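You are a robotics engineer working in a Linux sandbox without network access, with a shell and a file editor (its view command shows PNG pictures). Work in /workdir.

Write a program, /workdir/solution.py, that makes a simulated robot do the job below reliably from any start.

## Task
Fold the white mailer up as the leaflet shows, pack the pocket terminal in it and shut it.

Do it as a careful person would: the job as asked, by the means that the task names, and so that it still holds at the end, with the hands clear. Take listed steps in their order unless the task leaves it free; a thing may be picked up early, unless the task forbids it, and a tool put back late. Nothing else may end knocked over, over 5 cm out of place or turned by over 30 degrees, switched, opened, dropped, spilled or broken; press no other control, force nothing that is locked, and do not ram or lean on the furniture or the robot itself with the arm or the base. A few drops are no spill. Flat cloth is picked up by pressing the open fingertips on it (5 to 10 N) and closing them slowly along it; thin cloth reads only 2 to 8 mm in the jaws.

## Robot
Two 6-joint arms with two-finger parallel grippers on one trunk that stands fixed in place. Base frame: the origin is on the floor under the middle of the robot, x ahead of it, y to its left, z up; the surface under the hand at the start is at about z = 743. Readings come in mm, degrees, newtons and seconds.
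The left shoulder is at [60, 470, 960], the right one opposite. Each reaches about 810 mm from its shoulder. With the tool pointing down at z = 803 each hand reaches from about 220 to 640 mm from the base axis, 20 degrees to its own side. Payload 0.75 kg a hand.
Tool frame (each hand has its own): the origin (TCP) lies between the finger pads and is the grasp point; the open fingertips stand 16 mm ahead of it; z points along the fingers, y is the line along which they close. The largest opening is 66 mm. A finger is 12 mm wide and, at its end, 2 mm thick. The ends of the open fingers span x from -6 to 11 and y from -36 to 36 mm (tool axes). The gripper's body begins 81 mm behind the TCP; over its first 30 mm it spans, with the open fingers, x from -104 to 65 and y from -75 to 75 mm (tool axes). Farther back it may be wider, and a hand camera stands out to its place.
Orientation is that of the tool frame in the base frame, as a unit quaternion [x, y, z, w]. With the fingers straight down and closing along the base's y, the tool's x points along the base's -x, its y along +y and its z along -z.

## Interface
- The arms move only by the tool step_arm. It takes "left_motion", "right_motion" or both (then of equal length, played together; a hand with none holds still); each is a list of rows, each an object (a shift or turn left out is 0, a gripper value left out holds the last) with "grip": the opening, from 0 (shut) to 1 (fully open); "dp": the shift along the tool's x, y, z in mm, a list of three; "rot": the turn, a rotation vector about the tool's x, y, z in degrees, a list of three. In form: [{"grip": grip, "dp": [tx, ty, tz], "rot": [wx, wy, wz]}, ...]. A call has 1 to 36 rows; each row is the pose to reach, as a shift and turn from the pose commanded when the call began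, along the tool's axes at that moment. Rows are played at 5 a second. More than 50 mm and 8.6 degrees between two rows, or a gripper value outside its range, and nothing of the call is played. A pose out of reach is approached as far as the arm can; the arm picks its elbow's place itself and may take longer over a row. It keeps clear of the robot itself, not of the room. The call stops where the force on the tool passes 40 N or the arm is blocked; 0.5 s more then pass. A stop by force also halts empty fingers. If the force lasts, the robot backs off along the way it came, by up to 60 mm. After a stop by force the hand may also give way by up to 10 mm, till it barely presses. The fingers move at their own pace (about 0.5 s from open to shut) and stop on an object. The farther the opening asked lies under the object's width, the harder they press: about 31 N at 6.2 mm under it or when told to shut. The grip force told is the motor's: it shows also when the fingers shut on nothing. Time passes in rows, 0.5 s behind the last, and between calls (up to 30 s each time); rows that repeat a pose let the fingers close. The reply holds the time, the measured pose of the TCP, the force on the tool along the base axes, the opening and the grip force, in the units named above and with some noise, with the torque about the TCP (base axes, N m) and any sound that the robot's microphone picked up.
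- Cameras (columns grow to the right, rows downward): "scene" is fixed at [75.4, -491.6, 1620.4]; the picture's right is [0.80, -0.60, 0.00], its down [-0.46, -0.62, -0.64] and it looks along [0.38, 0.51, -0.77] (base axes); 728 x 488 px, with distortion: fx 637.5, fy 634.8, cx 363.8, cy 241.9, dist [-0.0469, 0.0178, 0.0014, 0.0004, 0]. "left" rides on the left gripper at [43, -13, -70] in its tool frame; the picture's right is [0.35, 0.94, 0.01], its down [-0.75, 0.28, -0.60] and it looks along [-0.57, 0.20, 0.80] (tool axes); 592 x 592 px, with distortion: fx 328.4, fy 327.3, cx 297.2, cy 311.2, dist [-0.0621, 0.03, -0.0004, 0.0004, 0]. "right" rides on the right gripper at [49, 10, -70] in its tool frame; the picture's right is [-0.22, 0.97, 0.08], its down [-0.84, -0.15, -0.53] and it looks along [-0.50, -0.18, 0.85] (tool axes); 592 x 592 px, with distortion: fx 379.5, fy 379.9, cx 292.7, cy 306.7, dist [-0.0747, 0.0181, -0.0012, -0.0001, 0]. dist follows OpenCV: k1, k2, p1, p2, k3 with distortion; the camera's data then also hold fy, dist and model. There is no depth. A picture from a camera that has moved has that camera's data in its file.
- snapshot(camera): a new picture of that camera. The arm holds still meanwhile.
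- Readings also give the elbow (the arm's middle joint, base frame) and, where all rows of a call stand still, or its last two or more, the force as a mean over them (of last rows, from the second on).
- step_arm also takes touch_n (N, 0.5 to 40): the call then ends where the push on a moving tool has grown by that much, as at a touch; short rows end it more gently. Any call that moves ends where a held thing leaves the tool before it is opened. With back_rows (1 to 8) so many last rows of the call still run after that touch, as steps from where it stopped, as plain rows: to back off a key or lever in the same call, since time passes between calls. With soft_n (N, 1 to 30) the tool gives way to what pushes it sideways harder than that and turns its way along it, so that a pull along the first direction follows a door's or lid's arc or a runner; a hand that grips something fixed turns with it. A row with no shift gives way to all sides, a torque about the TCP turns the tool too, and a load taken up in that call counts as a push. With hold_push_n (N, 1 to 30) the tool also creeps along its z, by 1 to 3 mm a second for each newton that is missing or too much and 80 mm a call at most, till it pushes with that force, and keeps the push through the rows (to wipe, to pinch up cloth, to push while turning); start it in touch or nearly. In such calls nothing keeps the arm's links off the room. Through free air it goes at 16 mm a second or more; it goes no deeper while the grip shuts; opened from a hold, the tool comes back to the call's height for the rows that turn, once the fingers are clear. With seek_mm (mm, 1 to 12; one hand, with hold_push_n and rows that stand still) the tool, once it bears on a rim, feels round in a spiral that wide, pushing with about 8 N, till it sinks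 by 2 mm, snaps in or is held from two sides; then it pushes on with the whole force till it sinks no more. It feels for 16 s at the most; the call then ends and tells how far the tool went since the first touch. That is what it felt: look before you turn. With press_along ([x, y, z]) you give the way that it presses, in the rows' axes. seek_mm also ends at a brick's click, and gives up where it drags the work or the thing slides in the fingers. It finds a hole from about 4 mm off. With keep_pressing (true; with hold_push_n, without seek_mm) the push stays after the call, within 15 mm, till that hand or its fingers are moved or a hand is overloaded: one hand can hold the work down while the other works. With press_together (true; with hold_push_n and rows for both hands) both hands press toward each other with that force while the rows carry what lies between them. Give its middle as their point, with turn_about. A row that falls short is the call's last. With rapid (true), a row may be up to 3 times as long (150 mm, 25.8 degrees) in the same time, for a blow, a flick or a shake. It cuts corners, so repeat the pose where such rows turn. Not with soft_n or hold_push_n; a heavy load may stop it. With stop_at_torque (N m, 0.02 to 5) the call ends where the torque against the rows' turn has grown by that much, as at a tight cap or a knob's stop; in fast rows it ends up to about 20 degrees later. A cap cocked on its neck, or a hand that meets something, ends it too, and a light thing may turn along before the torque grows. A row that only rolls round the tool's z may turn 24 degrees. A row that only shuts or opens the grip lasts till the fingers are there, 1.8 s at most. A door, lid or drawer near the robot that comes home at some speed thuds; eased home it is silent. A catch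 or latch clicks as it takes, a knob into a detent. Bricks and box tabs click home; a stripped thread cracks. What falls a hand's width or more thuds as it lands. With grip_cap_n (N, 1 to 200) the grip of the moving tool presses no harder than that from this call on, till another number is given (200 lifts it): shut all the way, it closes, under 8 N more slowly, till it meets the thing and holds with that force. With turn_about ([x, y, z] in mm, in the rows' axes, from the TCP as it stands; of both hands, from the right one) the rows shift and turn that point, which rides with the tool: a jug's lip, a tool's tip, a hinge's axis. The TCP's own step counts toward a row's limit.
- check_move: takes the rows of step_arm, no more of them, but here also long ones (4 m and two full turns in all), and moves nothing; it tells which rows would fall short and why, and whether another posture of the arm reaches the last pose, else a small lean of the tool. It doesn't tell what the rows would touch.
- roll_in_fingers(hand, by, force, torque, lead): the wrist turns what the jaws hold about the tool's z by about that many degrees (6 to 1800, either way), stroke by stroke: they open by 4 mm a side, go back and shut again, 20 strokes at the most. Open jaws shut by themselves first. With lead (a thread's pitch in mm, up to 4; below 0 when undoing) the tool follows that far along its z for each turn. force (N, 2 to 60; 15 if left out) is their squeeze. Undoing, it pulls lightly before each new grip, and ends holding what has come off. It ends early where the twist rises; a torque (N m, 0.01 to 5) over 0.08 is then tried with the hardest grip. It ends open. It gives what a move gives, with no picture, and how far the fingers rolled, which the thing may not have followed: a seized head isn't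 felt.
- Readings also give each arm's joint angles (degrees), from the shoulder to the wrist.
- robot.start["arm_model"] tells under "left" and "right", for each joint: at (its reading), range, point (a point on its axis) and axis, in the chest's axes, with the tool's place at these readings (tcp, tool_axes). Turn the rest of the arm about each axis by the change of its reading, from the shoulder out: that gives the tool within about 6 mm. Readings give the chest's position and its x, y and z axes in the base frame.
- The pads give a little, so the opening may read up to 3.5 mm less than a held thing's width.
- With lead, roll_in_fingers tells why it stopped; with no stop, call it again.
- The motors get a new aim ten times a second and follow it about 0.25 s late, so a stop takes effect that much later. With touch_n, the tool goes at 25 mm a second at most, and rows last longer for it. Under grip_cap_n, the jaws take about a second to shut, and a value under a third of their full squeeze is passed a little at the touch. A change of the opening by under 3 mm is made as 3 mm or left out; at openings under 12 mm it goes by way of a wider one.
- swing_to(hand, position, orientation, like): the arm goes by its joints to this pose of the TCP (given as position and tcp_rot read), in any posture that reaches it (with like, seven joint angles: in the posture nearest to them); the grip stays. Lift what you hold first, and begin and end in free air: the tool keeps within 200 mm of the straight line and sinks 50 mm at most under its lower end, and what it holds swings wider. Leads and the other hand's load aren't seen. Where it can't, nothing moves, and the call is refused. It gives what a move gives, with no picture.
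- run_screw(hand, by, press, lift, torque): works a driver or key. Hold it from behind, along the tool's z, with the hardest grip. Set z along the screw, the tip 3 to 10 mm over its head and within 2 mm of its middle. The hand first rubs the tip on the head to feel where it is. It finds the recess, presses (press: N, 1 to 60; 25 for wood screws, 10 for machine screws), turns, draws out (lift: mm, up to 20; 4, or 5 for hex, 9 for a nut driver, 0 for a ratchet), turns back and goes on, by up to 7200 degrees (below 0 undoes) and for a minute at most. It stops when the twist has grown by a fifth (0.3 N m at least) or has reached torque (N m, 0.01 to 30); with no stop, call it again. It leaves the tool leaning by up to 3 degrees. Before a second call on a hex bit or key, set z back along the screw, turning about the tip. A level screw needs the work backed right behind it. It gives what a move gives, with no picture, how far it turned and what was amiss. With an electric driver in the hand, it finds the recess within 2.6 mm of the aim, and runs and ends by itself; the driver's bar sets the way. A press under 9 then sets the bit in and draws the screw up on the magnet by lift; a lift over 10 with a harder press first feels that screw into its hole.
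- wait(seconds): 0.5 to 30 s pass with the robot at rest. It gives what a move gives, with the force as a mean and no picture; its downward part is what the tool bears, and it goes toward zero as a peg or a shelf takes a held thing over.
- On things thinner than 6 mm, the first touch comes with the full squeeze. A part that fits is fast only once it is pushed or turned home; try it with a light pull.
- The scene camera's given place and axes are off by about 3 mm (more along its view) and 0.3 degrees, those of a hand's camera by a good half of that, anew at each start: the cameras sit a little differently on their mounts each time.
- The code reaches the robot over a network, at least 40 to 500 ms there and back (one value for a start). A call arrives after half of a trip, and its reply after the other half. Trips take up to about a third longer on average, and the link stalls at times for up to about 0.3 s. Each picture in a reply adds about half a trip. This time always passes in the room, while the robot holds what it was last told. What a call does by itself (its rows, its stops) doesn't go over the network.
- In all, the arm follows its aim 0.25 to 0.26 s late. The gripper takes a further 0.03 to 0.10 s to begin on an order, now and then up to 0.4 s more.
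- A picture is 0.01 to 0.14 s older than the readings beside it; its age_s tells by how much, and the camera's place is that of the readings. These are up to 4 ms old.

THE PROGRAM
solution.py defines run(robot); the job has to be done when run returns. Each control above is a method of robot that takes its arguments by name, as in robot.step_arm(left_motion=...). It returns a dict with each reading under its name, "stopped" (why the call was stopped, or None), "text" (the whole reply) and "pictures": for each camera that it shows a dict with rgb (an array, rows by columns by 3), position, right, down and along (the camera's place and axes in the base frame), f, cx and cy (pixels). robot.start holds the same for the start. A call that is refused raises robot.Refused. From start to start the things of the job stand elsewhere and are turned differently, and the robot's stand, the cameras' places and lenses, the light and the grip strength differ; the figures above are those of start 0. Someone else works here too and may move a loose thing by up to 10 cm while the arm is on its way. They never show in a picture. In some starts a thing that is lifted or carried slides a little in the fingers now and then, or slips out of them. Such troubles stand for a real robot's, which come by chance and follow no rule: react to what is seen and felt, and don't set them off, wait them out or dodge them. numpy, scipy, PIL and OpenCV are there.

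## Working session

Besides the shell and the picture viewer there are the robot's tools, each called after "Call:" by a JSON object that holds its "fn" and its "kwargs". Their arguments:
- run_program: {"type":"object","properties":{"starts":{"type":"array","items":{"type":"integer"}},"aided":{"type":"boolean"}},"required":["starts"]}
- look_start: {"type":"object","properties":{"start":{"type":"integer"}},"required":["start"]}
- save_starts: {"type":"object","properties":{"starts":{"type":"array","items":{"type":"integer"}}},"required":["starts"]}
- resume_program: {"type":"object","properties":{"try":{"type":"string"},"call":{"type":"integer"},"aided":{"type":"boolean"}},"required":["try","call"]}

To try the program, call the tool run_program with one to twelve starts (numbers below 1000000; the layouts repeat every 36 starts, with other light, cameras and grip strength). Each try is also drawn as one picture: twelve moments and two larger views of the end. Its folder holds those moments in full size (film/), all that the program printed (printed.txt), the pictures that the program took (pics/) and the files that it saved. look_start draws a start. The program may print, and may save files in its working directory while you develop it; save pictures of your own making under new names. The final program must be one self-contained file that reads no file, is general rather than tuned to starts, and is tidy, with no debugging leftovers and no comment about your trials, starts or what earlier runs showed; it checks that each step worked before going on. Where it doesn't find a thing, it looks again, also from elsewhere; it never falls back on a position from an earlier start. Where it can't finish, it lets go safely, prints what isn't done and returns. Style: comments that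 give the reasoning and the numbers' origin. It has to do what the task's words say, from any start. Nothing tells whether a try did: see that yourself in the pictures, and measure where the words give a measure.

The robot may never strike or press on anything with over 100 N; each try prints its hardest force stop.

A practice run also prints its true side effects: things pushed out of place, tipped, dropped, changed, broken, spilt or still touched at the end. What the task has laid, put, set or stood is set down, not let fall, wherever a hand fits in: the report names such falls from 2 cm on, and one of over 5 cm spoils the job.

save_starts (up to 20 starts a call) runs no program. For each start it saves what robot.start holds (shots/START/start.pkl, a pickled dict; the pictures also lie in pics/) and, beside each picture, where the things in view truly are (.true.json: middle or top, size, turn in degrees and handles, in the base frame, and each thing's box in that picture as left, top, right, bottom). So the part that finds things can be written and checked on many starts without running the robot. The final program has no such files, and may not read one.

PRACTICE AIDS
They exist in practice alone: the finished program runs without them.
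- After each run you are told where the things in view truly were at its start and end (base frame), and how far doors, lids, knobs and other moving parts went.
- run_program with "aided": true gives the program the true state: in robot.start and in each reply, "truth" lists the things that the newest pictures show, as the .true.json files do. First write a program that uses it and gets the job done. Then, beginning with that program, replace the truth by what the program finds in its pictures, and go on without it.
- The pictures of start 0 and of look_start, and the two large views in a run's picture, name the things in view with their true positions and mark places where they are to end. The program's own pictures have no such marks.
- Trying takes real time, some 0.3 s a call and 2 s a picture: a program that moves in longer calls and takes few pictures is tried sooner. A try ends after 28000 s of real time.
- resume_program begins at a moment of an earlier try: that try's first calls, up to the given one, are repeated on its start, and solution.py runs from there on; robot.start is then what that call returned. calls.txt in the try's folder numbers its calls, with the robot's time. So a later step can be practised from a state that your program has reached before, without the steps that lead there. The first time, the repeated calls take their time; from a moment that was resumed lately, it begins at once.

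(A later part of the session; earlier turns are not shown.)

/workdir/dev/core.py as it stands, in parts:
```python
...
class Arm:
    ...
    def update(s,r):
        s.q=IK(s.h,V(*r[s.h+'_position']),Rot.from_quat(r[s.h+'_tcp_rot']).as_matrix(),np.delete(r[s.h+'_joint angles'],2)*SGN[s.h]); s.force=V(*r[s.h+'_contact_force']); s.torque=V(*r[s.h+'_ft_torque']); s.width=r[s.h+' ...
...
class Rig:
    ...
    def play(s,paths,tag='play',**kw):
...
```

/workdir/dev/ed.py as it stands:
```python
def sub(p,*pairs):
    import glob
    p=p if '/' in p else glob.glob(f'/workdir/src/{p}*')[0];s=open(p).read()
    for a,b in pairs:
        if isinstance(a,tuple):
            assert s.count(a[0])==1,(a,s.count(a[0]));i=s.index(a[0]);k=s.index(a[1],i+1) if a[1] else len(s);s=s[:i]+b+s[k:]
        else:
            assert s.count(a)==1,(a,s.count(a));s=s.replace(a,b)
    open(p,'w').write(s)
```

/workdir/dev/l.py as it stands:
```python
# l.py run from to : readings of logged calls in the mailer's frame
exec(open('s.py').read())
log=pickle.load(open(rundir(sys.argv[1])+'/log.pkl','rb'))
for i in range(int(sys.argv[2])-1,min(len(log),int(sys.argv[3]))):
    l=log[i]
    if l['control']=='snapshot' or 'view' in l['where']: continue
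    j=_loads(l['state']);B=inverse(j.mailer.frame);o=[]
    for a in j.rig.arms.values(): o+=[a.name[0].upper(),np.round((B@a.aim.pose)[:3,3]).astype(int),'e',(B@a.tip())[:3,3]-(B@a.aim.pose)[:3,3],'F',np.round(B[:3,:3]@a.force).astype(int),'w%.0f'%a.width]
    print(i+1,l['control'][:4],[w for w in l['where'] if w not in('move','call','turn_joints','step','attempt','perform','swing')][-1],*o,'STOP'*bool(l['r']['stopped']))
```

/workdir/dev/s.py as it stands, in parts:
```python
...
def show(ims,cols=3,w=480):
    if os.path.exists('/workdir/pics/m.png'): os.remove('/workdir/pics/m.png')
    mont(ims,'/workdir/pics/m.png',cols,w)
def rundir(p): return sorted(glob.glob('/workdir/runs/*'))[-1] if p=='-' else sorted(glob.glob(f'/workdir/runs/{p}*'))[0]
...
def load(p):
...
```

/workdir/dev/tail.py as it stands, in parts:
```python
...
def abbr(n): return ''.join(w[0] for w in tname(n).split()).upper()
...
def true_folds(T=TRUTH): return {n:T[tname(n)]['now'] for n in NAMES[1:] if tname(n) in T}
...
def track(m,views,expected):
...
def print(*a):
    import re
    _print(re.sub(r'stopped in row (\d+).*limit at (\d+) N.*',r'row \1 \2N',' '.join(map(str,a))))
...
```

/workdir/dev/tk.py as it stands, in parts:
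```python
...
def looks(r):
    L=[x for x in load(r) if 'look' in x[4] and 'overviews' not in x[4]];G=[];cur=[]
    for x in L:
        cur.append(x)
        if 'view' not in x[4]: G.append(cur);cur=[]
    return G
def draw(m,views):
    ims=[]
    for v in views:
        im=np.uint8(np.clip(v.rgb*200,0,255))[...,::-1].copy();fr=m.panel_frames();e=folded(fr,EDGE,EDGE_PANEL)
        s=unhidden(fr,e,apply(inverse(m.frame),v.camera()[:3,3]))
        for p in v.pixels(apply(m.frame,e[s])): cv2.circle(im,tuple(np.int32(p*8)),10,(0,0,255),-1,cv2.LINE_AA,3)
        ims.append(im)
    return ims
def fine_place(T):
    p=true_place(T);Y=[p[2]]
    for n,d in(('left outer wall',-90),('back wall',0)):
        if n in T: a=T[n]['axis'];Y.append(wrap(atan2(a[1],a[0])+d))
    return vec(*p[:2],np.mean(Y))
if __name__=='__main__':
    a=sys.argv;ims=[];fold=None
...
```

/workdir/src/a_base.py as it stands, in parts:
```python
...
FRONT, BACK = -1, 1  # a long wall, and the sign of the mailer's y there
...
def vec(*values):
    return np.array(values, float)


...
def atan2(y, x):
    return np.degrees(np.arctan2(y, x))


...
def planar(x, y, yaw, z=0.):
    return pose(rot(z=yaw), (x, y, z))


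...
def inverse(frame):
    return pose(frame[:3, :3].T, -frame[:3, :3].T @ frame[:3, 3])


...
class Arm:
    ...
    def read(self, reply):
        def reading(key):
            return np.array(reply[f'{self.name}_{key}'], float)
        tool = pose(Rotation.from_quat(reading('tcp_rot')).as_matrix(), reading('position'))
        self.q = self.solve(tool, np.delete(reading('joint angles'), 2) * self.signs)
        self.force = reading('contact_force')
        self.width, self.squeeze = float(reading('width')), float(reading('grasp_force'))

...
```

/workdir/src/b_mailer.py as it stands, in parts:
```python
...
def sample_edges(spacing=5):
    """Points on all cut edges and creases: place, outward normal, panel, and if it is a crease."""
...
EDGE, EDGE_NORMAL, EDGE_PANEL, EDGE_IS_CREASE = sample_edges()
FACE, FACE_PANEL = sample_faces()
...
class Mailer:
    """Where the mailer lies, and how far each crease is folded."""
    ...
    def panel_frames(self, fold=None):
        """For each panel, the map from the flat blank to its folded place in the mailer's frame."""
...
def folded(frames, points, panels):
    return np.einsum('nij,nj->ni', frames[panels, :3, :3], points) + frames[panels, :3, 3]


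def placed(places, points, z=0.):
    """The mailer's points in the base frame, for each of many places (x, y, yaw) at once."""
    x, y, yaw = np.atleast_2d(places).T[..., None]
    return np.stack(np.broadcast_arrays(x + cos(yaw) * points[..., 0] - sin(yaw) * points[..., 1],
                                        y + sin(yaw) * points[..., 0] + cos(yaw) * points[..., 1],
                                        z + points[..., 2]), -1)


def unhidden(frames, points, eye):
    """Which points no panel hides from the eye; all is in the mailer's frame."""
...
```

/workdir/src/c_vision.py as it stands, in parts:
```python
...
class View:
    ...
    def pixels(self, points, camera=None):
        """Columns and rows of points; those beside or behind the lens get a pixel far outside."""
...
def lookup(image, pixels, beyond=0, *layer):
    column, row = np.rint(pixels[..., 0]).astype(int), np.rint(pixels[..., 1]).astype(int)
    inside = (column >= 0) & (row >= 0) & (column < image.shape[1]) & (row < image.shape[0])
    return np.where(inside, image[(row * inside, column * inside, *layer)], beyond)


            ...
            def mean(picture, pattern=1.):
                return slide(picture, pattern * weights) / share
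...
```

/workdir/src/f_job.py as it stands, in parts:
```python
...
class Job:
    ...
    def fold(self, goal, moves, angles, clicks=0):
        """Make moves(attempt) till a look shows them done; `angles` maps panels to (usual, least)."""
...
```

Call:
{"fn": "run_program", "kwargs": {"starts": [0,2,3,4], "aided": true}}

```text
start 0: the program ran to its end; ended at 472 s after 215 calls; force stops 0; side effects: none; picture: runs/062_start0/film.png
truly, at the start (base frame, mm): white mailer middle [321.0, -31.0, 744.0], turned -92.0 degrees; pocket terminal middle [590.0, -297.0, 756.0], turned 93.0 degrees; white mailer inside top [325.0, -31.0, 745.0], turned -92.0 degrees; white mailer right inner wall middle [316.0, -209.0, 744.0], turned to 0.0 degrees (shut 90.0, open 0.0); white mailer right wall top middle [317.0, -181.0, 744.0], turned to 0.0 degrees (shut 90.0, open 0.0); white mailer left outer wall middle [325.0, 91.0, 744.0], turned to 0.0 degrees (shut 90.0, open 0.0); white mailer left back ear middle [405.0, 85.0, 744.0], turned to 0.0 degrees (shut 90.0, open 0.0); white mailer right outer wall middle [318.0, -153.0, 744.0], turned to 0.0 degrees (shut 90.0, open 0.0); white mailer left wall top middle [326.0, 120.0, 744.0], turned to 0.0 degrees (shut 90.0, open 0.0); white mailer back wall middle [404.0, -33.0, 744.0], turned to -0.0 degrees (shut 90.0, open 0.0); white mailer right back ear middle [399.0, -151.0, 744.0], turned to 0.0 degrees (shut 90.0, open 0.0); white mailer left inner wall middle [327.0, 147.0, 744.0], turned to 0.0 degrees (shut 90.0, open 0.0); white mailer left front ear middle [244.0, 89.0, 744.0], turned to -0.0 degrees (shut 90.0, open 0.0); white mailer front wall middle [240.0, -28.0, 744.0], turned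 to 0.0 degrees (shut 90.0, open 0.0); white mailer left lid wing middle [490.0, 71.0, 744.0], turned to 0.0 degrees (shut 90.0, open 0.0); white mailer right front ear middle [238.0, -146.0, 744.0], turned to -0.0 degrees (shut 90.0, open 0.0)
truly, at the end (base frame, mm): white mailer middle [361.0, 58.0, 744.0], turned -88.0 degrees; pocket terminal middle [590.0, -297.0, 756.0], turned 93.0 degrees; white mailer inside top [365.0, 58.0, 745.0], turned -88.0 degrees; white mailer left lid wing middle [452.0, 169.0, 845.0], turned to -1.4 degrees (shut 90.0, open 0.0); white mailer right lid wing middle [461.0, -45.0, 845.0], turned to -1.0 degrees (shut 90.0, open 0.0); white mailer left back ear middle [399.0, 152.0, 775.0], turned to 93.3 degrees (shut 90.0, open 0.0); white mailer right back ear middle [407.0, -32.0, 775.0], turned to 92.5 degrees (shut 90.0, open 0.0); white mailer left front ear middle [323.0, 144.0, 770.0], turned to 103.2 degrees (shut 90.0, open 0.0); white mailer left wall top middle [354.0, 208.0, 744.0], turned to -0.4 degrees (shut 90.0, open 0.0); white mailer left inner wall middle [353.0, 236.0, 744.0], turned to 0.3 degrees (shut 90.0, open 0.0); white mailer right front ear middle [301.0, -62.0, 767.0], turned to -16.4 degrees (shut 90.0, open 0.0); white mailer right wall top middle [367.0, -92.0, 744.0], turned to -0.3 degrees (shut 90.0, open 0.0); white mailer right inner wall middle [369.0, -120.0, 744.0], turned to 0.3 degrees (shut 90.0, open 0.0); white mailer left outer wall middle [356.0, 180.0, 744.0], turned to 0.3 degrees (shut 90.0, open 0.0); white mailer right outer wall middle [366.0, -64.0, 744.0], turned to 0.3 degrees (shut 90.0, open 0.0); white mailer tuck flap middle [483.0, 63.0, 916.0], turned to -0.0 degrees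 (shut 90.0, open 0.0)
truly, parts that move: white mailer right inner wall turns from 90 (shut) to 0 (open) degrees: 0 at the start, 0 to 0.5 on the way, 0.3 at the end; white mailer right wall top turns from 90 (shut) to 0 (open) degrees: 0 at the start, -0.5 to 1.3 on the way, -0.3 at the end; white mailer left outer wall turns from 90 (shut) to 0 (open) degrees: 0 at the start, 0 to 0.4 on the way, 0.3 at the end; white mailer left back ear turns from 90 (shut) to 0 (open) degrees: 0 at the start, -5.8 to 163.2 on the way, 93.3 at the end; white mailer right outer wall turns from 90 (shut) to 0 (open) degrees: 0 at the start, 0 to 0.4 on the way, 0.3 at the end; white mailer left wall top turns from 90 (shut) to 0 (open) degrees: 0 at the start, -0.4 to 1.3 on the way, -0.4 at the end; white mailer back wall turns from 90 (shut) to 0 (open) degrees: -0 at the start, -0 to 142.3 on the way, 68.9 at the end; white mailer right back ear turns from 90 (shut) to 0 (open) degrees: 0 at the start, -6 to 162.2 on the way, 92.5 at the end
27 cal [319.  -34.  -91.8] [-2. -3.] 0.4 7
35 T [345  43 -91] q89   
63 cal [347.8  43.9 -90.9] [ 0.8 -2.1] 0.5 20
80 T [361  53 -88] q84 BW=48 TF=9 LBE=12  
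96 T [361  54 -87] q82 FW=55 L=-5 RFE=13  
110 T [362  54 -87] q75 FW=104 TF=2 LFE=0(-17) RFE=-1(-17)  
123 T [353  55 -85] q70 BW=81 TF=7(-0) LWT=5 LBE=2 RFE=-4(-16)  
139 T [353  54 -85] q72 BW=73 TF=7(-0) LFE=0(-17) LBE=93 RFE=-3(-16)  
153 T [353  55 -85] q75 LFE=0(-17) RFE=-2(-16) RBE=93  
167 T [362  57 -88] q75 LFE=-2(96) RFE=-1(-16)  
170 T [362  57 -88] q75 LFE=-2(96) RFE=-1(-16)  
183 T [363  56 -88] q75 LFE=0(101) RFE=0(-16)  
186 T [363  56 -88] q75 LFE=-1(101) RFE=0(-16)  
199 T [362  56 -88] q75 TF=7(-0) LFE=-1(103) RFE=0(-16)  
202 T [362  56 -88] q75 LFE=-1(103) RFE=0(-16)  
215 T [361  56 -88] q74 TF=7(-0) LFE=-1(103) RFE=0(-16)  
215 UNFINISHED folding the ears in
cpu 48

start 2: the program ran to its end; ended at 551 s after 242 calls; force stops 0; side effects: none; picture: runs/062_start2/film.png
truly, at the start (base frame, mm): white mailer middle [354.0, 124.0, 741.0], turned -56.0 degrees; pocket terminal middle [385.0, -125.0, 754.0], turned -30.0 degrees; white mailer inside top [357.0, 126.0, 742.0], turned -56.0 degrees; white mailer right front ear middle [354.0, -18.0, 741.0], turned to -0.0 degrees (shut 90.0, open 0.0); white mailer left back ear middle [354.0, 267.0, 741.0], turned to 0.0 degrees (shut 90.0, open 0.0); white mailer front wall middle [287.0, 78.0, 741.0], turned to 0.0 degrees (shut 90.0, open 0.0); white mailer left lid wing middle [430.0, 306.0, 741.0], turned to 0.0 degrees (shut 90.0, open 0.0); white mailer back wall middle [422.0, 171.0, 741.0], turned to -0.0 degrees (shut 90.0, open 0.0); white mailer left outer wall middle [285.0, 225.0, 741.0], turned to -0.0 degrees (shut 90.0, open 0.0); white mailer right outer wall middle [423.0, 24.0, 741.0], turned to -0.0 degrees (shut 90.0, open 0.0); white mailer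 left wall top middle [269.0, 248.0, 741.0], turned to -0.0 degrees (shut 90.0, open 0.0); white mailer right wall top middle [439.0, 0.0, 741.0], turned to -0.0 degrees (shut 90.0, open 0.0); white mailer lid middle [488.0, 216.0, 741.0], turned to 0.0 degrees (shut 90.0, open 0.0); white mailer left inner wall middle [253.0, 271.0, 741.0], turned to -0.0 degrees (shut 90.0, open 0.0); white mailer right inner wall middle [455.0, -23.0, 741.0], turned to -0.0 degrees (shut 90.0, open 0.0); white mailer left front ear middle [221.0, 176.0, 741.0], turned to 0.0 degrees (shut 90.0, open 0.0)
truly, at the end (base frame, mm): white mailer middle [353.0, 55.0, 741.0], turned -85.0 degrees; pocket terminal middle [529.0, -241.0, 753.0], turned 0.0 degrees; white mailer inside top [357.0, 55.0, 742.0], turned -85.0 degrees; white mailer left lid wing middle [440.0, 169.0, 842.0], turned to -1.3 degrees (shut 90.0, open 0.0); white mailer right lid wing middle [458.0, -44.0, 842.0], turned to -0.9 degrees (shut 90.0, open 0.0); white mailer left back ear middle [388.0, 149.0, 772.0], turned to 94.4 degrees (shut 90.0, open 0.0); white mailer right back ear middle [403.0, -34.0, 773.0], turned to 92.5 degrees (shut 90.0, open 0.0); white mailer left front ear middle [312.0, 139.0, 767.0], turned to 103.0 degrees (shut 90.0, open 0.0); white mailer right front ear middle [297.0, -67.0, 765.0], turned to -20.6 degrees (shut 90.0, open 0.0); white mailer right wall top middle [366.0, -95.0, 741.0], turned to -0.3 degrees (shut 90.0, open 0.0); white mailer left wall top middle [341.0, 204.0, 741.0], turned to -0.4 degrees (shut 90.0, open 0.0); white mailer right inner wall middle [368.0, -123.0, 741.0], turned to 0.3 degrees (shut 90.0, open 0.0); white mailer left inner wall middle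 [338.0, 232.0, 741.0], turned to 0.4 degrees (shut 90.0, open 0.0); white mailer left outer wall middle [343.0, 176.0, 741.0], turned to 0.1 degrees (shut 90.0, open 0.0); white mailer right outer wall middle [363.0, -67.0, 741.0], turned to 0.2 degrees (shut 90.0, open 0.0); white mailer tuck flap middle [476.0, 65.0, 913.0], turned to 0.0 degrees (shut 90.0, open 0.0)
truly, parts that move: white mailer right front ear turns from 90 (shut) to 0 (open) degrees: -0 at the start, -46.8 to 16 on the way, -20.6 at the end; white mailer left back ear turns from 90 (shut) to 0 (open) degrees: 0 at the start, -5.3 to 164.3 on the way, 94.4 at the end; white mailer front wall turns from 90 (shut) to 0 (open) degrees: 0 at the start, 0 to 154.5 on the way, 86.4 at the end; white mailer left lid wing turns from 90 (shut) to 0 (open) degrees: 0 at the start, -1.4 to 0.4 on the way, -1.3 at the end; white mailer back wall turns from 90 (shut) to 0 (open) degrees: -0 at the start, -0 to 142 on the way, 68.4 at the end; white mailer left outer wall turns from 90 (shut) to 0 (open) degrees: -0 at the start, -0 to 0.5 on the way, 0.1 at the end; white mailer right outer wall turns from 90 (shut) to 0 (open) degrees: -0 at the start, -0 to 0.5 on the way, 0.2 at the end; white mailer left wall top turns from 90 (shut) to 0 (open) degrees: -0 at the start, -0.4 to 1.3 on the way, -0.4 at the end
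27 cal [358.8 122.3 -56.1] [ 4.8 -1.7] -1.4 7
45 T [359 123 -56] q90   
54 T [352  56 -79] q87 LLW=6  
63 T [355  49 -84] q88 RLW=5  
91 cal [354.3  49.4 -84.1] [ 4.3 -2.6] -1.5 20
108 T [364  52 -88] q81 BW=45 LBE=14  
124 T [365  52 -88] q81 FW=53 TF=9 RFE=14  
138 T [365  52 -88] q75 FW=104 TF=4 LFE=0(-21) RFE=1(-21)  
151 T [358  53 -86] q75 BW=77 LBE=4 RFE=0(-21)  
167 T [358  53 -86] q75 BW=69 LLW=-1 LFE=1(-21) LBE=94 RLW=0 RFE=-1(-21)  
181 T [358  53 -86] q76 LFE=1(-21) RFE=-2(-21) RBE=93  
194 T [359  53 -86] q76 LFE=1(94) RFE=-2(-21)  
197 T [359  53 -86] q75 LFE=1(94) RFE=-2(-21)  
210 T [359  53 -86] q76 LFE=-1(100) RFE=-2(-21)  
213 T [359  53 -86] q77 LFE=-1(100) RFE=-2(-21)  
226 T [358  52 -86] q76 LFE=-1(102) RFE=-1(-21)  
229 T [358  52 -86] q76 LFE=-1(102) RFE=-2(-21)  
242 T [357  52 -86] q77 TF=-1 LFE=-1(103) RFE=-2(-21)  
242 UNFINISHED folding the ears in
cpu 57

start 3: the program ran to its end; ended at 1177 s after 525 calls; force stops 2, the hardest at 40 N; side effects: none; picture: runs/062_start3/film.png
truly, at the start (base frame, mm): white mailer middle [309.0, 117.0, 741.0], turned -107.0 degrees; pocket terminal middle [332.0, -164.0, 754.0], turned 24.0 degrees; white mailer inside top [313.0, 116.0, 742.0], turned -107.0 degrees; white mailer right inner wall middle [257.0, -54.0, 741.0], turned to 0.0 degrees (shut 90.0, open 0.0); white mailer right back ear middle [352.0, -19.0, 741.0], turned to 0.0 degrees (shut 90.0, open 0.0); white mailer right wall top middle [265.0, -27.0, 741.0], turned to 0.0 degrees (shut 90.0, open 0.0); white mailer right outer wall middle [274.0, 0.0, 741.0], turned to 0.0 degrees (shut 90.0, open 0.0); white mailer right lid wing middle [436.0, -34.0, 741.0], turned to 0.0 degrees (shut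 90.0, open 0.0); white mailer right front ear middle [198.0, 28.0, 741.0], turned to -0.0 degrees (shut 90.0, open 0.0); white mailer left wall top middle [353.0, 261.0, 741.0], turned to 0.0 degrees (shut 90.0, open 0.0); white mailer left outer wall middle [345.0, 233.0, 741.0], turned to -0.0 degrees (shut 90.0, open 0.0); white mailer left inner wall middle [361.0, 287.0, 741.0], turned to 0.0 degrees (shut 90.0, open 0.0); white mailer left back ear middle [421.0, 206.0, 741.0], turned to 0.0 degrees (shut 90.0, open 0.0); white mailer back wall middle [388.0, 93.0, 741.0], turned to -0.0 degrees (shut 90.0, open 0.0); white mailer left front ear middle [267.0, 253.0, 741.0], turned to -0.0 degrees (shut 90.0, open 0.0); white mailer lid middle [465.0, 69.0, 741.0], turned to -0.0 degrees (shut 90.0, open 0.0)
truly, at the end (base frame, mm): white mailer middle [285.0, 47.0, 741.0], turned -50.0 degrees; pocket terminal middle [295.0, 38.0, 756.0], turned 40.0 degrees; white mailer right wall top middle [345.0, -25.0, 793.0], turned to 85.6 degrees (shut 90.0, open 0.0); white mailer right front ear middle [320.0, -46.0, 766.0], turned to 89.5 degrees (shut 90.0, open 0.0); white mailer left wall top middle [226.0, 119.0, 793.0], turned to 89.1 degrees (shut 90.0, open 0.0); white mailer right lid wing middle [329.0, -9.0, 782.0], turned to 152.7 degrees (shut 90.0, open 0.0); white mailer left back ear middle [249.0, 139.0, 765.0], turned to 89.5 degrees (shut 90.0, open 0.0); white mailer right outer wall middle [347.0, -27.0, 767.0], turned to 89.5 degrees (shut 90.0, open 0.0); white mailer right inner wall middle [343.0, -23.0, 768.0], turned to 93.6 degrees (shut 90.0, open 0.0); white mailer left lid wing middle [228.0, 114.0, 772.0], turned to 88.2 degrees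 (shut 90.0, open 0.0); white mailer left outer wall middle [224.0, 121.0, 767.0], turned to 89.5 degrees (shut 90.0, open 0.0); white mailer left inner wall middle [227.0, 117.0, 768.0], turned to 90.9 degrees (shut 90.0, open 0.0); white mailer lid middle [285.0, 47.0, 791.0], turned to 90.8 degrees (shut 90.0, open 0.0); white mailer front wall middle [242.0, 11.0, 767.0], turned to 89.0 degrees (shut 90.0, open 0.0); white mailer back wall middle [328.0, 82.0, 767.0], turned to 91.4 degrees (shut 90.0, open 0.0); white mailer tuck flap middle [243.0, 12.0, 766.0], turned to 88.8 degrees (shut 90.0, open 0.0)
truly, parts that move: white mailer right inner wall turns from 90 (shut) to 0 (open) degrees: 0 at the start, 0 to 114.3 on the way, 93.6 at the end; white mailer right back ear turns from 90 (shut) to 0 (open) degrees: 0 at the start, -3.6 to 162.4 on the way, 89.5 at the end; white mailer right wall top turns from 90 (shut) to 0 (open) degrees: 0 at the start, -0.7 to 95 on the way, 85.6 at the end; white mailer right outer wall turns from 90 (shut) to 0 (open) degrees: 0 at the start, 0 to 90.5 on the way, 89.5 at the end; white mailer right lid wing turns from 90 (shut) to 0 (open) degrees: 0 at the start, -0.9 to 172 on the way, 152.7 at the end; white mailer right front ear turns from 90 (shut) to 0 (open) degrees: -0 at the start, -63.7 to 171.9 on the way, 89.5 at the end; white mailer left wall top turns from 90 (shut) to 0 (open) degrees: 0 at the start, -0.4 to 100.5 on the way, 89.1 at the end; white mailer left outer wall turns from 90 (shut) to 0 (open) degrees: -0 at the start, -0.1 to 90.5 on the way, 89.5 at the end
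l [299.7  61.9 -91.2] [7.7 3.9] -0.8 20
108 T [364  52 -88] q82 BW=48 TF=5 LBE=16  
raising the long walls: the right arm was stopped: row 9 40N
129 T [364  52 -88] q84 RFE=22  
145 T [365  52 -88] q82 FW=55 RFE=11  
standing the front wall upright: the left arm was stopped: row 20 40N
165 T [379  53 -91] q78 FW=65 TF=0  
173 T [369  55 -87] q77   
187 T [369  56 -87] q77 FW=105 LFE=1(-30) RFE=-3(-30)  
200 T [360  57 -85] q68 FW=87 BW=80 LFE=-30 LBE=7 RFE=-31  
216 T [360  57 -85] q74 BW=72 L=-5 LBE=94  
230 T [360  57 -85] q73 LLW=-5 RLW=-6 RBE=92  
244 T [362  56 -88] q75 LFE=92  
257 T [364  57 -88] q75 RFE=96  
272 T [366  55 -88] q74 LOW=43 RWT=5  
287 T [370  59 -88] q74 TF=-5 ROW=39  
  !! 299 ['heard: click, click']
307 T [367  60 -88] q76 BW=91 TF=0 ROW=88 RWT=88 RIW=82(94)  
  !! 314 ['heard: click, click']
321 T [365  59 -88] q75 LOW=86 LWT=130(89) LIW=43(91) LBE=88 RIW=90 RFE=90  
324 T [365  59 -88] q75 LWT=130(89) LIW=43(91)  
locking the side walls: a place is out of the left arm's reach
335 T [361  57 -87] q75 LWT=130(89) LIW=43(91)  
locking the side walls: a place is out of the left arm's reach
346 T [357  57 -87] q74 LWT=118(89) LIW=66(91)  
357 T [355  56 -88] q75 L=-27 TF=-7(-0) LWT=90 LIW=90  
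377 T [356  57 -88] q77 TF=-7(-0)  
389 T [354  58 -89] q66 BW=99(91) L=-15(-5) TF=40(55) LLW=-8(-1) RLW=-8(-1)  
392 T [354  58 -89] q70 TF=52 LLW=-8(-1) RLW=-8(-1)  
406 T [346  67 -89] q68 BW=98(91) L=-14(-5) LLW=13(19) RLW=117(102)  
411 T [346  67 -89] q69 L=-14(-5) RLW=114(102)  
425 T [348  67 -91] q69 [ 5.3  0.5 -0.2] BW=98(90) L=-14(-5) LLW=87 RLW=102  
432 T [349  67 -90] q69 [ 6.1  0.5 -0. ] BW=98(91) L=28(35)  
435 T [349  67 -90] q69 [ 6.1  0.5 -0. ] BW=98(91) L=28(35)  
442 T [347  67 -90] q63 [4.1 0.1 0.3] BW=98(91) L=28(36)  
445 T [347  67 -91] q63 [ 4.1  0.5 -0.2] BW=98(91) L=28(36)  
452 T [345  67 -90] q59 [2.5 0.1 0.1] BW=98(91) L=28(37) TF=59  
455 T [345  67 -90] q59 [2.5 0.1 0.1] BW=98(91) L=28(37)  
462 T [349  67 -91] q68 [ 6.5  0.5 -0.2] BW=98(91) TF=51  
474 T [326  62 -74] q62 BW=98(91) L=32(41) TF=61  
479 T [326  61 -73] q65 BW=98(91) L=32(41) TF=62(55)  
491 T [307  56 -55] q64 [4.5 2.9 0.3] BW=98(92) L=63(69) TF=103 LLW=117(88) RLW=130(105)  
496 T [306  55 -56] q68 [ 3.3  2.5 -0.6] LLW=120(88) RLW=129(105)  
508 T [291  47 -52] q73 [ 1.1  2.5 -0.7] LLW=109(88) RLW=126(107)  
513 T [290  46 -51] q78 LLW=106(88) RLW=126(107)  
525 T [295  52 -50] q80 [ 2.1  1.3 -0.3] L=86 TF=86 LLW=119(88) RLW=114(153)  
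cpu 170

start 4: the program ran to its end; ended at 65 s after 52 calls; force stops 0; side effects: none; picture: runs/062_start4/film.png
truly, at the start (base frame, mm): white mailer middle [351.0, 109.0, 735.0], turned -82.0 degrees; pocket terminal middle [511.0, -162.0, 748.0], turned -94.0 degrees; white mailer inside top [355.0, 110.0, 736.0], turned -82.0 degrees; aerial frame middle [365.0, -620.0, 739.0], turned -94.0 degrees; stripe reader middle [400.0, -545.0, 738.0], turned -62.0 degrees; round speaker middle [465.0, -556.0, 738.0], turned -50.0 degrees; lower shell middle [528.0, -740.0, 746.0], turned -94.0 degrees; white mailer left back ear middle [413.0, 238.0, 735.0], turned to 0.0 degrees (shut 90.0, open 0.0); white mailer left outer wall middle [333.0, 230.0, 735.0], turned to 0.0 degrees (shut 90.0, open 0.0); white mailer left wall top middle [329.0, 258.0, 735.0], turned to 0.0 degrees (shut 90.0, open 0.0); white mailer left inner wall middle [325.0, 286.0, 735.0], turned to 0.0 degrees (shut 90.0, open 0.0); white mailer left lid wing middle [499.0, 239.0, 735.0], turned to 0.0 degrees (shut 90.0, open 0.0); tested board middle [585.0, -616.0, 754.0], turned -67.0 degrees; white mailer back wall middle [432.0, 121.0, 735.0], turned to -0.0 degrees (shut 90.0, open 0.0); white mailer left front ear middle [254.0, 214.0, 735.0], turned to -0.0 degrees (shut 90.0, open 0.0); board rest middle [585.0, -616.0, 741.0], turned -67.0 degrees
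truly, at the end (base frame, mm): white mailer middle [351.0, 109.0, 735.0], turned -82.0 degrees; pocket terminal middle [511.0, -162.0, 748.0], turned -94.0 degrees; white mailer inside top [355.0, 110.0, 736.0], turned -82.0 degrees; white mailer right inner wall middle [377.0, -67.0, 735.0], turned to 0.0 degrees (shut 90.0, open 0.0); white mailer right back ear middle [448.0, 4.0, 735.0], turned to 0.0 degrees (shut 90.0, open 0.0); white mailer right wall top middle [373.0, -39.0, 735.0], turned to 0.0 degrees (shut 90.0, open 0.0); white mailer right lid wing middle [530.0, 28.0, 735.0], turned to 0.0 degrees (shut 90.0, open 0.0); white mailer right outer wall middle [369.0, -11.0, 735.0], turned to 0.0 degrees (shut 90.0, open 0.0); white mailer right front ear middle [288.0, -19.0, 735.0], turned to -0.0 degrees (shut 90.0, open 0.0); flat battery middle [548.0, -459.0, 739.0], turned -48.0 degrees; white mailer back wall middle [432.0, 121.0, 735.0], turned to -0.0 degrees (shut 90.0, open 0.0); white mailer lid middle [512.0, 133.0, 735.0], turned to -0.0 degrees (shut 90.0, open 0.0); white mailer tuck flap middle [589.0, 144.0, 735.0], turned to -0.0 degrees (shut 90.0, open 0.0); carton of user guides middle [782.0, -384.0, 776.0], turned -82.0 degrees; carton of seal labels middle [782.0, -388.0, 860.0], turned -87.0 degrees; white mailer front wall middle [270.0, 98.0, 735.0], turned to 0.0 degrees (shut 90.0, open 0.0)
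truly, parts that move: white mailer left back ear turns from 90 (shut) to 0 (open) degrees: 0 at the start, 0 to 0 on the way, 0 at the end; white mailer left outer wall turns from 90 (shut) to 0 (open) degrees: 0 at the start, 0 to 0 on the way, 0 at the end; white mailer left wall top turns from 90 (shut) to 0 (open) degrees: 0 at the start, 0 to 0 on the way, 0 at the end; white mailer left inner wall turns from 90 (shut) to 0 (open) degrees: 0 at the start, 0 to 0 on the way, 0 at the end; white mailer left lid wing turns from 90 (shut) to 0 (open) degrees: 0 at the start, 0 to 0 on the way, 0 at the end; white mailer back wall turns from 90 (shut) to 0 (open) degrees: -0 at the start, -0 to -0 on the way, -0 at the end; white mailer left front ear turns from 90 (shut) to 0 (open) degrees: -0 at the start, -0 to -0 on the way, -0 at the end; white mailer right inner wall turns from 90 (shut) to 0 (open) degrees: 0 at the start, 0 to 0 on the way, 0 at the end
27 cal [351.1 107.  -81.8] [ 0.1 -2. ] -2.3 7
putting the terminal aside: the terminal is not in sight
putting the terminal aside: the terminal is not in sight
putting the terminal aside: the terminal is not in sight
putting the terminal aside: the terminal is not in sight
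52 UNFINISHED putting the terminal aside
cpu 12
```

```bash
cd /workdir/dev; cat > t1.py <<'E'
exec(open('tk.py').read().split("if __name__")[0])
ims=[]
for r,n in (('062_start0',167),('062_start3',432)):
    G=[g for g in looks(r) if g[-1][0]==n][0];j=G[-1][3];m=j.mailer
    T={};[T.update(x[2]) for x in G];m.fold.update(true_folds(T));m.place=fine_place(T)+j.offset
    ims+=draw(m,[x[1]() for x in G])
show(ims,3,560)
E
python t1.py
```

```text
(no output)
```

View /workdir/pics/m.png

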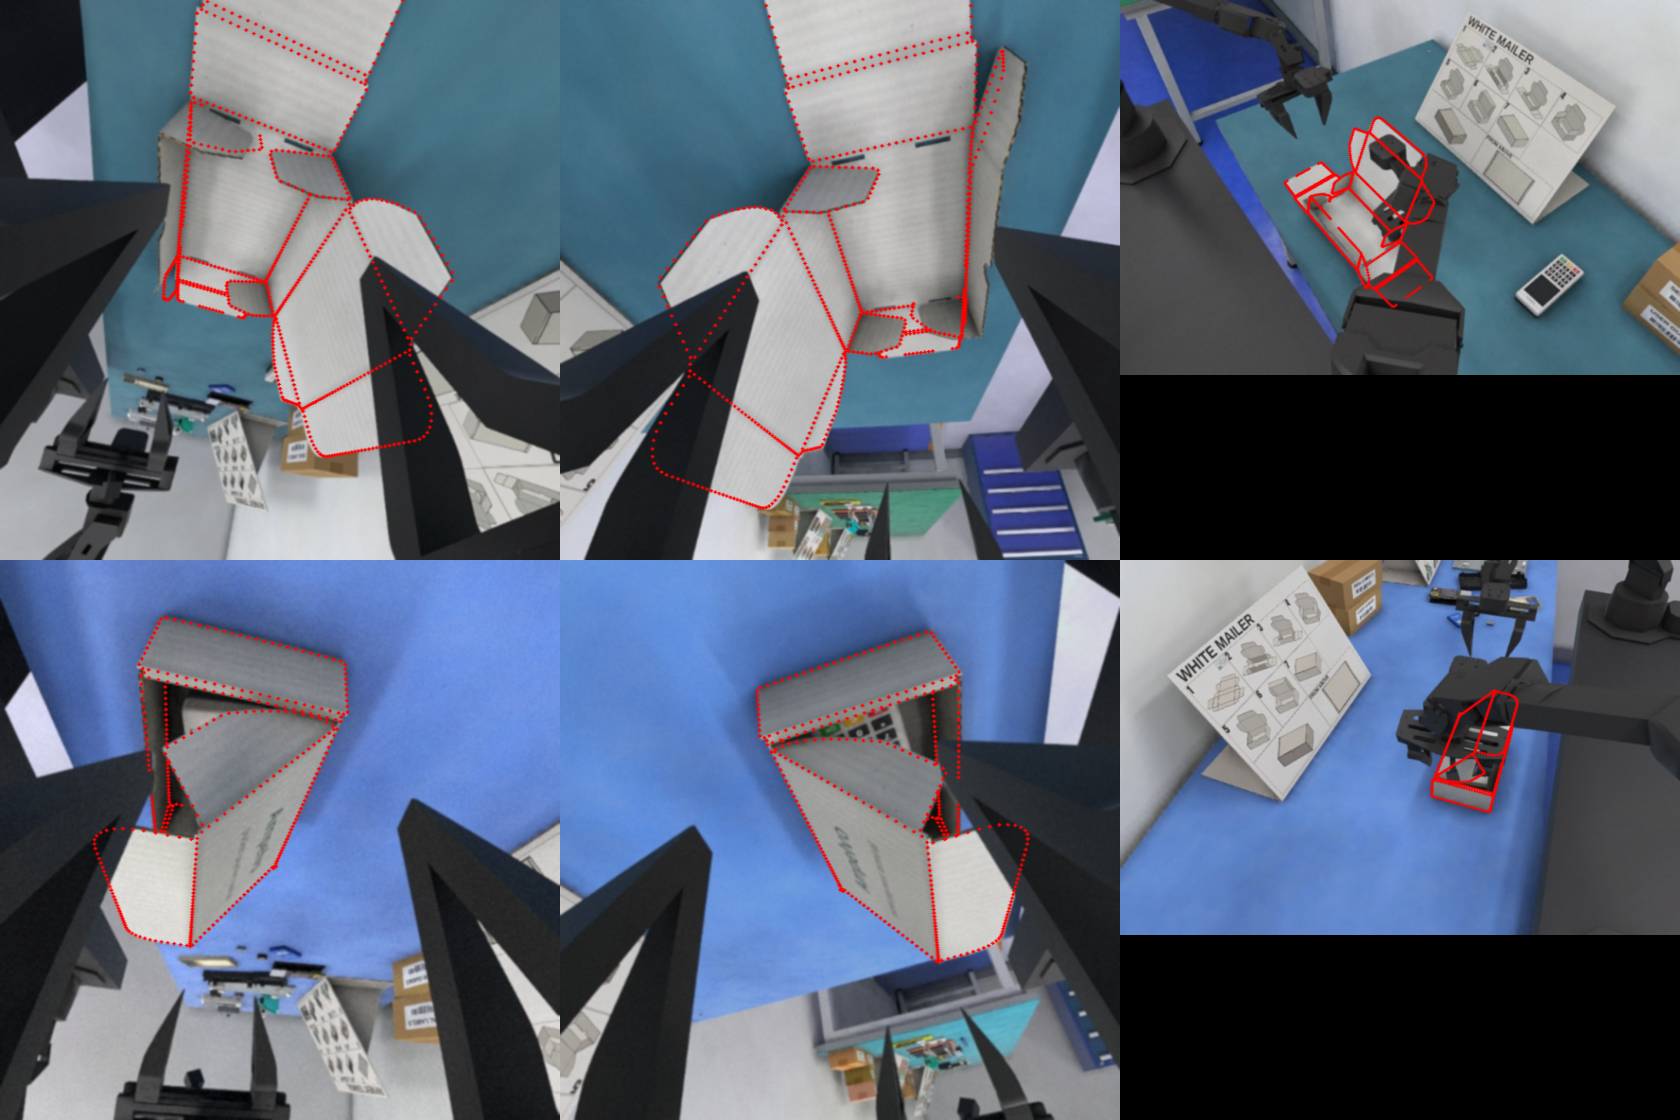

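```bash
cd /workdir/dev; cat > e1.py <<'E'
from ed import sub
sub('a',("from scipy.spatial.distance import cdist\n","from scipy.spatial import KDTree\n"))
sub('f',("cdist(points, card).min(1)","KDTree(card).query(points)[0]"))
sub('b',(("        self.locked = set()","    @property"),'''        # The range that each crease can be in; those that nothing has touched yet are left out.
        self.play = {name: (-45, 115) for name in self.fold if name == 'lid' or name[0] == 'ear'}

    def lock(self, side):
        """Note that a side's tabs have clicked; they hold its panels and the long walls square."""
        for name in (('outer', side), ('top', side), ('inner', side), ('ear', side, FRONT),
                     ('ear', side, BACK), ('wall', FRONT), ('wall', BACK)):
            self.fold[name], self.play[name] = 90., (90, 90)
        self.play['wall', BACK] = 85, 91

'''))
sub('c',(("def agreement(","def track("),'''def crowding(pixels, lengths, reach=8.):
    """How many edges run through each of these pixels; each stands for a piece of that length."""
    pairs = KDTree(pixels).query_pairs(reach, output_type='ndarray')
    this, other = np.r_[pairs, pairs[:, ::-1]].T
    overlap = 1 - np.linalg.norm(pixels[this] - pixels[other], axis=1) / reach
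    return np.maximum((lengths + np.bincount(this, overlap * lengths[other], len(pixels))) / reach, 1)


def agreement(mailer, views, places, fold):
    """How well the mailer so folded fits the views, at each place: in all, and for its length.

    An edge in plain sight gains where the picture has one like it, and loses where it has none;
    edges that fall together count as one. A face loses where the picture shows table.
    """
    frames, places = mailer.panel_frames(fold), np.atleast_2d(places)
    middle = planar(*places.mean(0), mailer.table)
    edge, face = folded(frames, EDGE, EDGE_PANEL), folded(frames, FACE, FACE_PANEL)
    onward = folded(frames, EDGE + np.cross(EDGE_NORMAL, (0, 0, EDGE_SPACING)), EDGE_PANEL)
    shows = ~EDGE_IS_CREASE | (abs(vec(0, *fold.values()))[EDGE_PANEL] > 25)
    matched, length, bare = 0, 1, 0
    for view in views:
        camera = view.camera()
        local = inverse(middle) @ camera
        seen = shows & unhidden(frames, edge, local[:3, 3])
        here = view.pixels(edge[seen], local)
        across, down = (view.pixels(onward[seen], local) - here).T
        direction, piece = np.rint(atan2(down, across) / 22.5).astype(int) % 8, np.hypot(across, down)
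        edges, faces = (view.pixels(placed(places, points, mailer.table), camera)
                        for points in (edge[seen], face[::2]))
        weight = (np.minimum(piece / EDGE_SPACING, 1) / crowding(here, piece)
                  * ~lookup(view.dark, edges, True))
        matched = matched + (weight * lookup(view.edges, edges, 0, direction)).sum(1)
        length, bare = length + weight.sum(1), bare + lookup(view.table, faces).sum(1)
    return matched - .35 * length - bare, matched / length


'''),
("for angle in (fold[name], *angles)), key=merit)","for angle in\n                    np.unique(np.clip((fold[name], *angles), *mailer.play[name]))), key=merit)"),
("    # Close by first,","    mailer.play = {**dict.fromkeys(expected, (0, 115)), **mailer.play}\n    loose = [name for name in mailer.fold if np.ptp(mailer.play.get(name, 0))]\n    # Close by first,"),
("            for name in [name for name in fold if name not in mailer.locked]:","            for name in loose:"))
sub('b',("def sample_edges(spacing=5):","def sample_edges():"),("np.linalg.norm(b - a) / spacing))","np.linalg.norm(b - a) / EDGE_SPACING))"),("CARD = 1.6  # the board's thickness\n","CARD = 1.6  # the board's thickness\nEDGE_SPACING = 5.  # between the points at which edges are sought in pictures\n"))
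E
python e1.py; cat > te.py <<'E'
# te.py runs... : sequential replay of all looks through the current tracker, errors only
exec(open('tk.py').read().split("if __name__")[0])
def replay(runs):
    m=None;out=[];t0=time.process_time();Q=[]
    for r in runs.split('+'):
        r,_,upto=r.partition(':')
        log=pickle.load(open(rundir(r)+'/log.pkl','rb'));clicks=[i for i,l in enumerate(log) if 'click' in l['r']['text']];nl=0
        for G in looks(r):
            n=G[-1][0];j=G[-1][3]
            if upto and n>int(upto): break
            if m is None: m=Mailer(j.mailer.place,j.mailer.table)
            m.place=j.mailer.place;m.table=j.mailer.table
            while nl<len(clicks) and clicks[nl]<n: m.lock((1,-1)[nl]);nl+=1
            T={};[T.update(x[2]) for x in G];tf=true_folds(T);views=[x[1]() for x in G]
            ok=track(m,views,j.expected);e=m.place-fine_place(T)-j.offset if 'white mailer' in T else np.zeros(3)
            Q.append(agreement(m,views,m.place,m.fold)[1][0])
            bad=' '.join(f'{abbr(k)}={m.fold[k]:.0f}({a:.0f})' for k,a in tf.items() if abs(a-m.fold[k])>7)
            if bad or not ok or abs(e).max()>2.5: out.append(f'{n}{"" if ok else " LOST"} {e if abs(e).max()>2.5 else ""} {bad}')
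    return f'{runs} n={len(Q)} q {min(Q):.2f}..{max(Q):.2f} {time.process_time()-t0:.0f}s: '+' | '.join(out)
if __name__=='__main__':
    import multiprocessing as mp
    with mp.Pool(2) as p:
        for o in p.imap(replay,sys.argv[1:]): print(o)
E
export OMP_NUM_THREADS=1; time python te.py 062_start3 062_start0 062_start2 054_start0 054_start2 054_start3
```

```text
062_start3 n=42 q 0.68..0.91 80s: 187  LFE=0(-30) RFE=0(-30) | 389  TF=32(55) | 508  LLW=108(88) | 513  LLW=108(88) | 525  TF=101(89) LLW=108(88) RLW=101(153)
062_start0 n=14 q 0.78..0.88 22s: 
062_start2 n=16 q 0.68..0.89 24s: 138  LFE=-1(-21) RFE=-3(-21) | 151  RFE=-2(-21) | 167  LFE=0(-21) RFE=0(-21) | 181  LFE=-4(-21) RFE=0(-21)
054_start0 n=16 q 0.77..0.88 34s: 209  RIW=64(56) RFE=90(81) | 212  RWT=4(14) RIW=68(56) RFE=89(81) | 230  RFE=89(81) | 233  RFE=89(81) | 252  RFE=89(81) | 255  RFE=89(81) | 273  RWT=34(26) RFE=89(81)
054_start2 n=20 q 0.77..0.89 41s: 257  RWT=27(15) RIW=47(57) | 260  RWT=27(15) RIW=47(57) | 278  RWT=14(46) RIW=90(57) | 283  RWT=14(46) RIW=90(57) | 302  RWT=26(58) RIW=92(58) | 305  RWT=26(58) RIW=92(58) | 323  RWT=14(58) RIW=92(55)
054_start3 n=21 q 0.71..0.90 52s: 275  RWT=4(14) RIW=68(56) | 278  RIW=64(56)
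real	2m13.299s
user	4m11.734s
sys	0m1.280s
```

```bash
cd /workdir/dev; head -12 ../runs/062_start3/printed.txt; python l.py 062_start3 109 160 | cut -c1-170; python - <<'E'
import pickle
log=pickle.load(open('/workdir/runs/062_start3/log.pkl','rb'))
for i,l in enumerate(log):
    if l['r'].get('stopped'): print(i+1,l['r']['stopped'])
E
```

```text
27 cal [ 315.1  120.1 -107.2] [6.1 3.1] -0.4 7
49 T [ 315  120 -107] q92   
bringing the blank between the hands: the left arm has no posture for the push
54 T [ 315  121 -107] q91   
63 T [299  61 -91] q91   
91 cal [299.7  61.9 -91.2] [7.7 3.9] -0.8 20
108 T [364  52 -88] q82 BW=48 TF=5 LBE=16  
raising the long walls: the right arm was stopped: row 9 40N
129 T [364  52 -88] q84 RFE=22  
145 T [365  52 -88] q82 FW=55 RFE=11  
standing the front wall upright: the left arm was stopped: row 20 40N
165 T [379  53 -91] q78 FW=65 TF=0  
109 swin hold_down L [-157   13  167] e [-13.5 -13.7 -54.8] F [1 1 1] w66 R [151  13 167] e [ 1.7  0.1 -1.6] F [ 1 -2  0] w66 
110 step hold_down L [-30   0   4] e [-2.6 -4.9  0.5] F [-6 -4 20] w29 R [151  13 167] e [ 1.8  0.2 -1.7] F [ 2 -2  0] w66 
111 step hold_down L [-30   0   4] e [-2.6 -4.7  0.5] F [-6 -5 23] w29 R [151  13 167] e [ 1.8  0.2 -1.7] F [ 2 -3 -1] w66 
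112 swin lift_ear L [-30   0   4] e [-2.6 -4.7  0.5] F [-6 -4 21] w29 R [151  13 167] e [  6.6 -89.1 -45.3] F [-3  2 -1] w66 
113 step lift_ear L [-30   0   4] e [-2.5 -4.5  0.5] F [-8 -5 22] w29 R [157 -76 113] e [ 1.1 -0.6  0.1] F [-2  1  0] w66 
114 swin raise_wall L [-30   0   4] e [-2.5 -4.5  0.5] F [-7 -4 21] w29 R [157 -76 113] e [13.5 -3.6 -7.9] F [-2  2 -2] w66 
115 step raise_wall L [-30   0   4] e [-2.6 -4.9  0.7] F [ 0 -2  2] w30 R [ 78 -65  38] e [44.2 -8.6 -9.9] F [-2  1  1] w65 STOP
116 step withdraw L [-30   0   4] e [ 1.4 -3.   3.7] F [ 0  0 -1] w38 R [122 -74  28] e [ 0.2 -0.1  0. ] F [-1  1  0] w65 
117 step withdraw L [-51   0  76] e [ 4.4  4.7 18.8] F [ 2  2 -1] w38 R [122 -74  28] e [ 0.2 -0.1  0. ] F [-2  1  1] w65 
118 step withdraw L [-101    0  126] e [ 2.6  5.1 16.2] F [2 2 0] w38 R [122 -74  28] e [ 0.2 -0.1  0. ] F [-1  1  1] w65 
119 step withdraw L [-171    0  166] e [ 0.1  3.8 13.7] F [ 1  3 -1] w38 R [122 -74  28] e [ 0.3 -0.1  0. ] F [0 0 1] w65 
120 step withdraw L [-171    0  166] e [-0.2  3.  14.3] F [1 2 1] w38 R [122 -74  28] e [-1.3  1.8  3.8] F [-2  2 -2] w66 
121 step withdraw L [-171    0  166] e [-0.2  3.  14.3] F [2 2 0] w38 R [168 -75  82] e [0.3 3.1 5.9] F [-1  1 -2] w66 
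122 step withdraw L [-171    0  166] e [-0.2  3.  14.3] F [ 2  2 -1] w38 R [218 -75 132] e [-0.1  2.3  5.4] F [-1  2 -2] w66 
123 step withdraw L [-171    0  166] e [-0.2  3.  14.3] F [2 1 0] w38 R [288 -75 172] e [2.9 2.3 4.6] F [-1  2 -1] w66 
130 swin hold_down L [-154   15  167] e [-15.3 -15.3 -54.8] F [ 0 -1  1] w66 R [154  15 167] e [ 0.1 -1.5 -1.4] F [ 2 -1 -1] w66 
131 step hold_down L [-30   0   4] e [ 0.5 -3.2  0.5] F [-2 -4 16] w29 R [154  15 167] e [ 0.1 -1.5 -1.5] F [ 2 -2 -1] w66 
132 step hold_down L [-30   0   4] e [ 0.5 -3.2  0.4] F [ 0 -2 20] w29 R [154  15 167] e [ 0.1 -1.5 -1.4] F [ 2 -2  0] w66 
133 swin lift_ear L [-30   0   4] e [ 0.5 -3.2  0.4] F [-2 -2 21] w29 R [154  15 167] e [  3.5 -91.1 -44.8] F [-2  0 -1] w66 
134 step lift_ear L [-30   0   4] e [ 0.4 -3.1  0.4] F [-3 -1 21] w29 R [157 -76 113] e [ 0.4 -0.3 -1.4] F [-2  2 -1] w66 
135 swin raise_wall L [-30   0   4] e [ 0.4 -3.1  0.4] F [-2 -2 21] w29 R [157 -76 113] e [12.8 -4.  -7.8] F [-1  2  0] w66 
136 step raise_wall L [-30   0   4] e [ 0.4 -2.7  0.3] F [-3 -1 21] w29 R [ 78 -65  38] e [-0.   0.1  0.4] F [-3  2  1] w2 
137 step lift_off L [-190    0  114] e [-0.7 -2.   2.8] F [ 1  2 -1] w30 R [ 78 -65  38] e [ 0.  -0.4  0.6] F [-2  1  3] w2 
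138 step raise_wall L [-190    0  114] e [-0.7 -2.8  2.8] F [ 1  1 -1] w30 R [ 78 -65  38] e [ 0.9 -0.2  0.1] F [-2  3  1] w2 
139 step raise_wall L [-190    0  114] e [-0.7 -2.8  2.8] F [ 2  2 -1] w30 R [208 -65 118] e [ 1.2  3.1 -1.6] F [-1  1 -1] w66 
146 swin hold_down L [-153   15  167] e [-0.5  0.4  2.8] F [0 1 0] w66 R [154  13 167] e [ 17.7  15.6 -54.7] F [0 1 1] w66 
147 step hold_down L [-153   15  167] e [-0.5  0.4  2.8] F [ 0 -1 -2] w66 R [16 28  4] e [-3.  -2.9  1.9] F [ 5 -5 14] w20 
148 step hold_down L [-153   15  167] e [-0.5  0.4  2.8] F [ 0 -1 -1] w66 R [16 28  4] e [-3.  -2.9  1.8] F [ 6 -4 19] w20 
149 swin crease_front_wall L [-153   15  167] e [-16.7 -96.6 -38.3] F [1 1 0] w66 R [16 28  4] e [-3.  -2.8  1.8] F [ 6 -3 19] w20 
150 step crease_front_wall L [-40 -10  21] e [  1.7 -17.2   9.3] F [1 0 1] w26 R [16 28  4] e [-3.2 -2.4  1.9] F [ 1 -1  5] w20 STOP
151 step withdraw L [-38 -28  30] e [ 2.3 -0.3  5.2] F [ 2  0 -2] w34 R [16 28  4] e [-3.3 -2.   2.2] F [0 0 0] w20 
152 step withdraw L [-72 -27  94] e [ 3.6 -0.7  7.7] F [ 2  1 -1] w34 R [16 28  4] e [-3.3 -1.9  2.3] F [ 0  1 -1] w20 
153 step withdraw L [-122  -27  144] e [ 2.3 -1.6  7.8] F [2 1 0] w34 R [16 28  4] e [-3.3 -1.9  2.3] F [-1  1  0] w20 
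154 step withdraw L [-192  -27  184] e [-0.8  0.1  6.8] F [1 3 0] w34 R [16 28  4] e [-3.3 -1.9  2.3] F [ 0  1 -1] w20 
155 step withdraw L [-192  -27  184] e [-1.9 -1.3  6.3] F [1 2 0] w34 R [16 28  4] e [-8.   2.  11.2] F [ 0  0 -1] w28 
156 step withdraw L [-192  -27  184] e [-1.9 -1.3  6.3] F [1 1 0] w34 R [46 23 71] e [-6.5  5.4 24.2] F [-2  2 -1] w28 
157 step withdraw L [-192  -27  184] e [-1.9 -1.3  6.3] F [0 1 0] w34 R [ 96  23 121] e [-4.7  3.2 24.1] F [-2  2 -1] w28 
158 step withdraw L [-192  -27  184] e [-1.9 -1.3  6.3] F [1 2 1] w34 R [166  23 161] e [-3.5  3.4 20.7] F [-2  2  0] w28 
115 stopped in row 9 (right hand): the force on the tool passed its limit at 40 N (the readings are from after the stop); the commanded pose is now the measured one
150 stopped in row 20 (right hand): the force on the tool passed its limit at 40 N (the readings are from after the stop); the commanded pose is now the measured one
```

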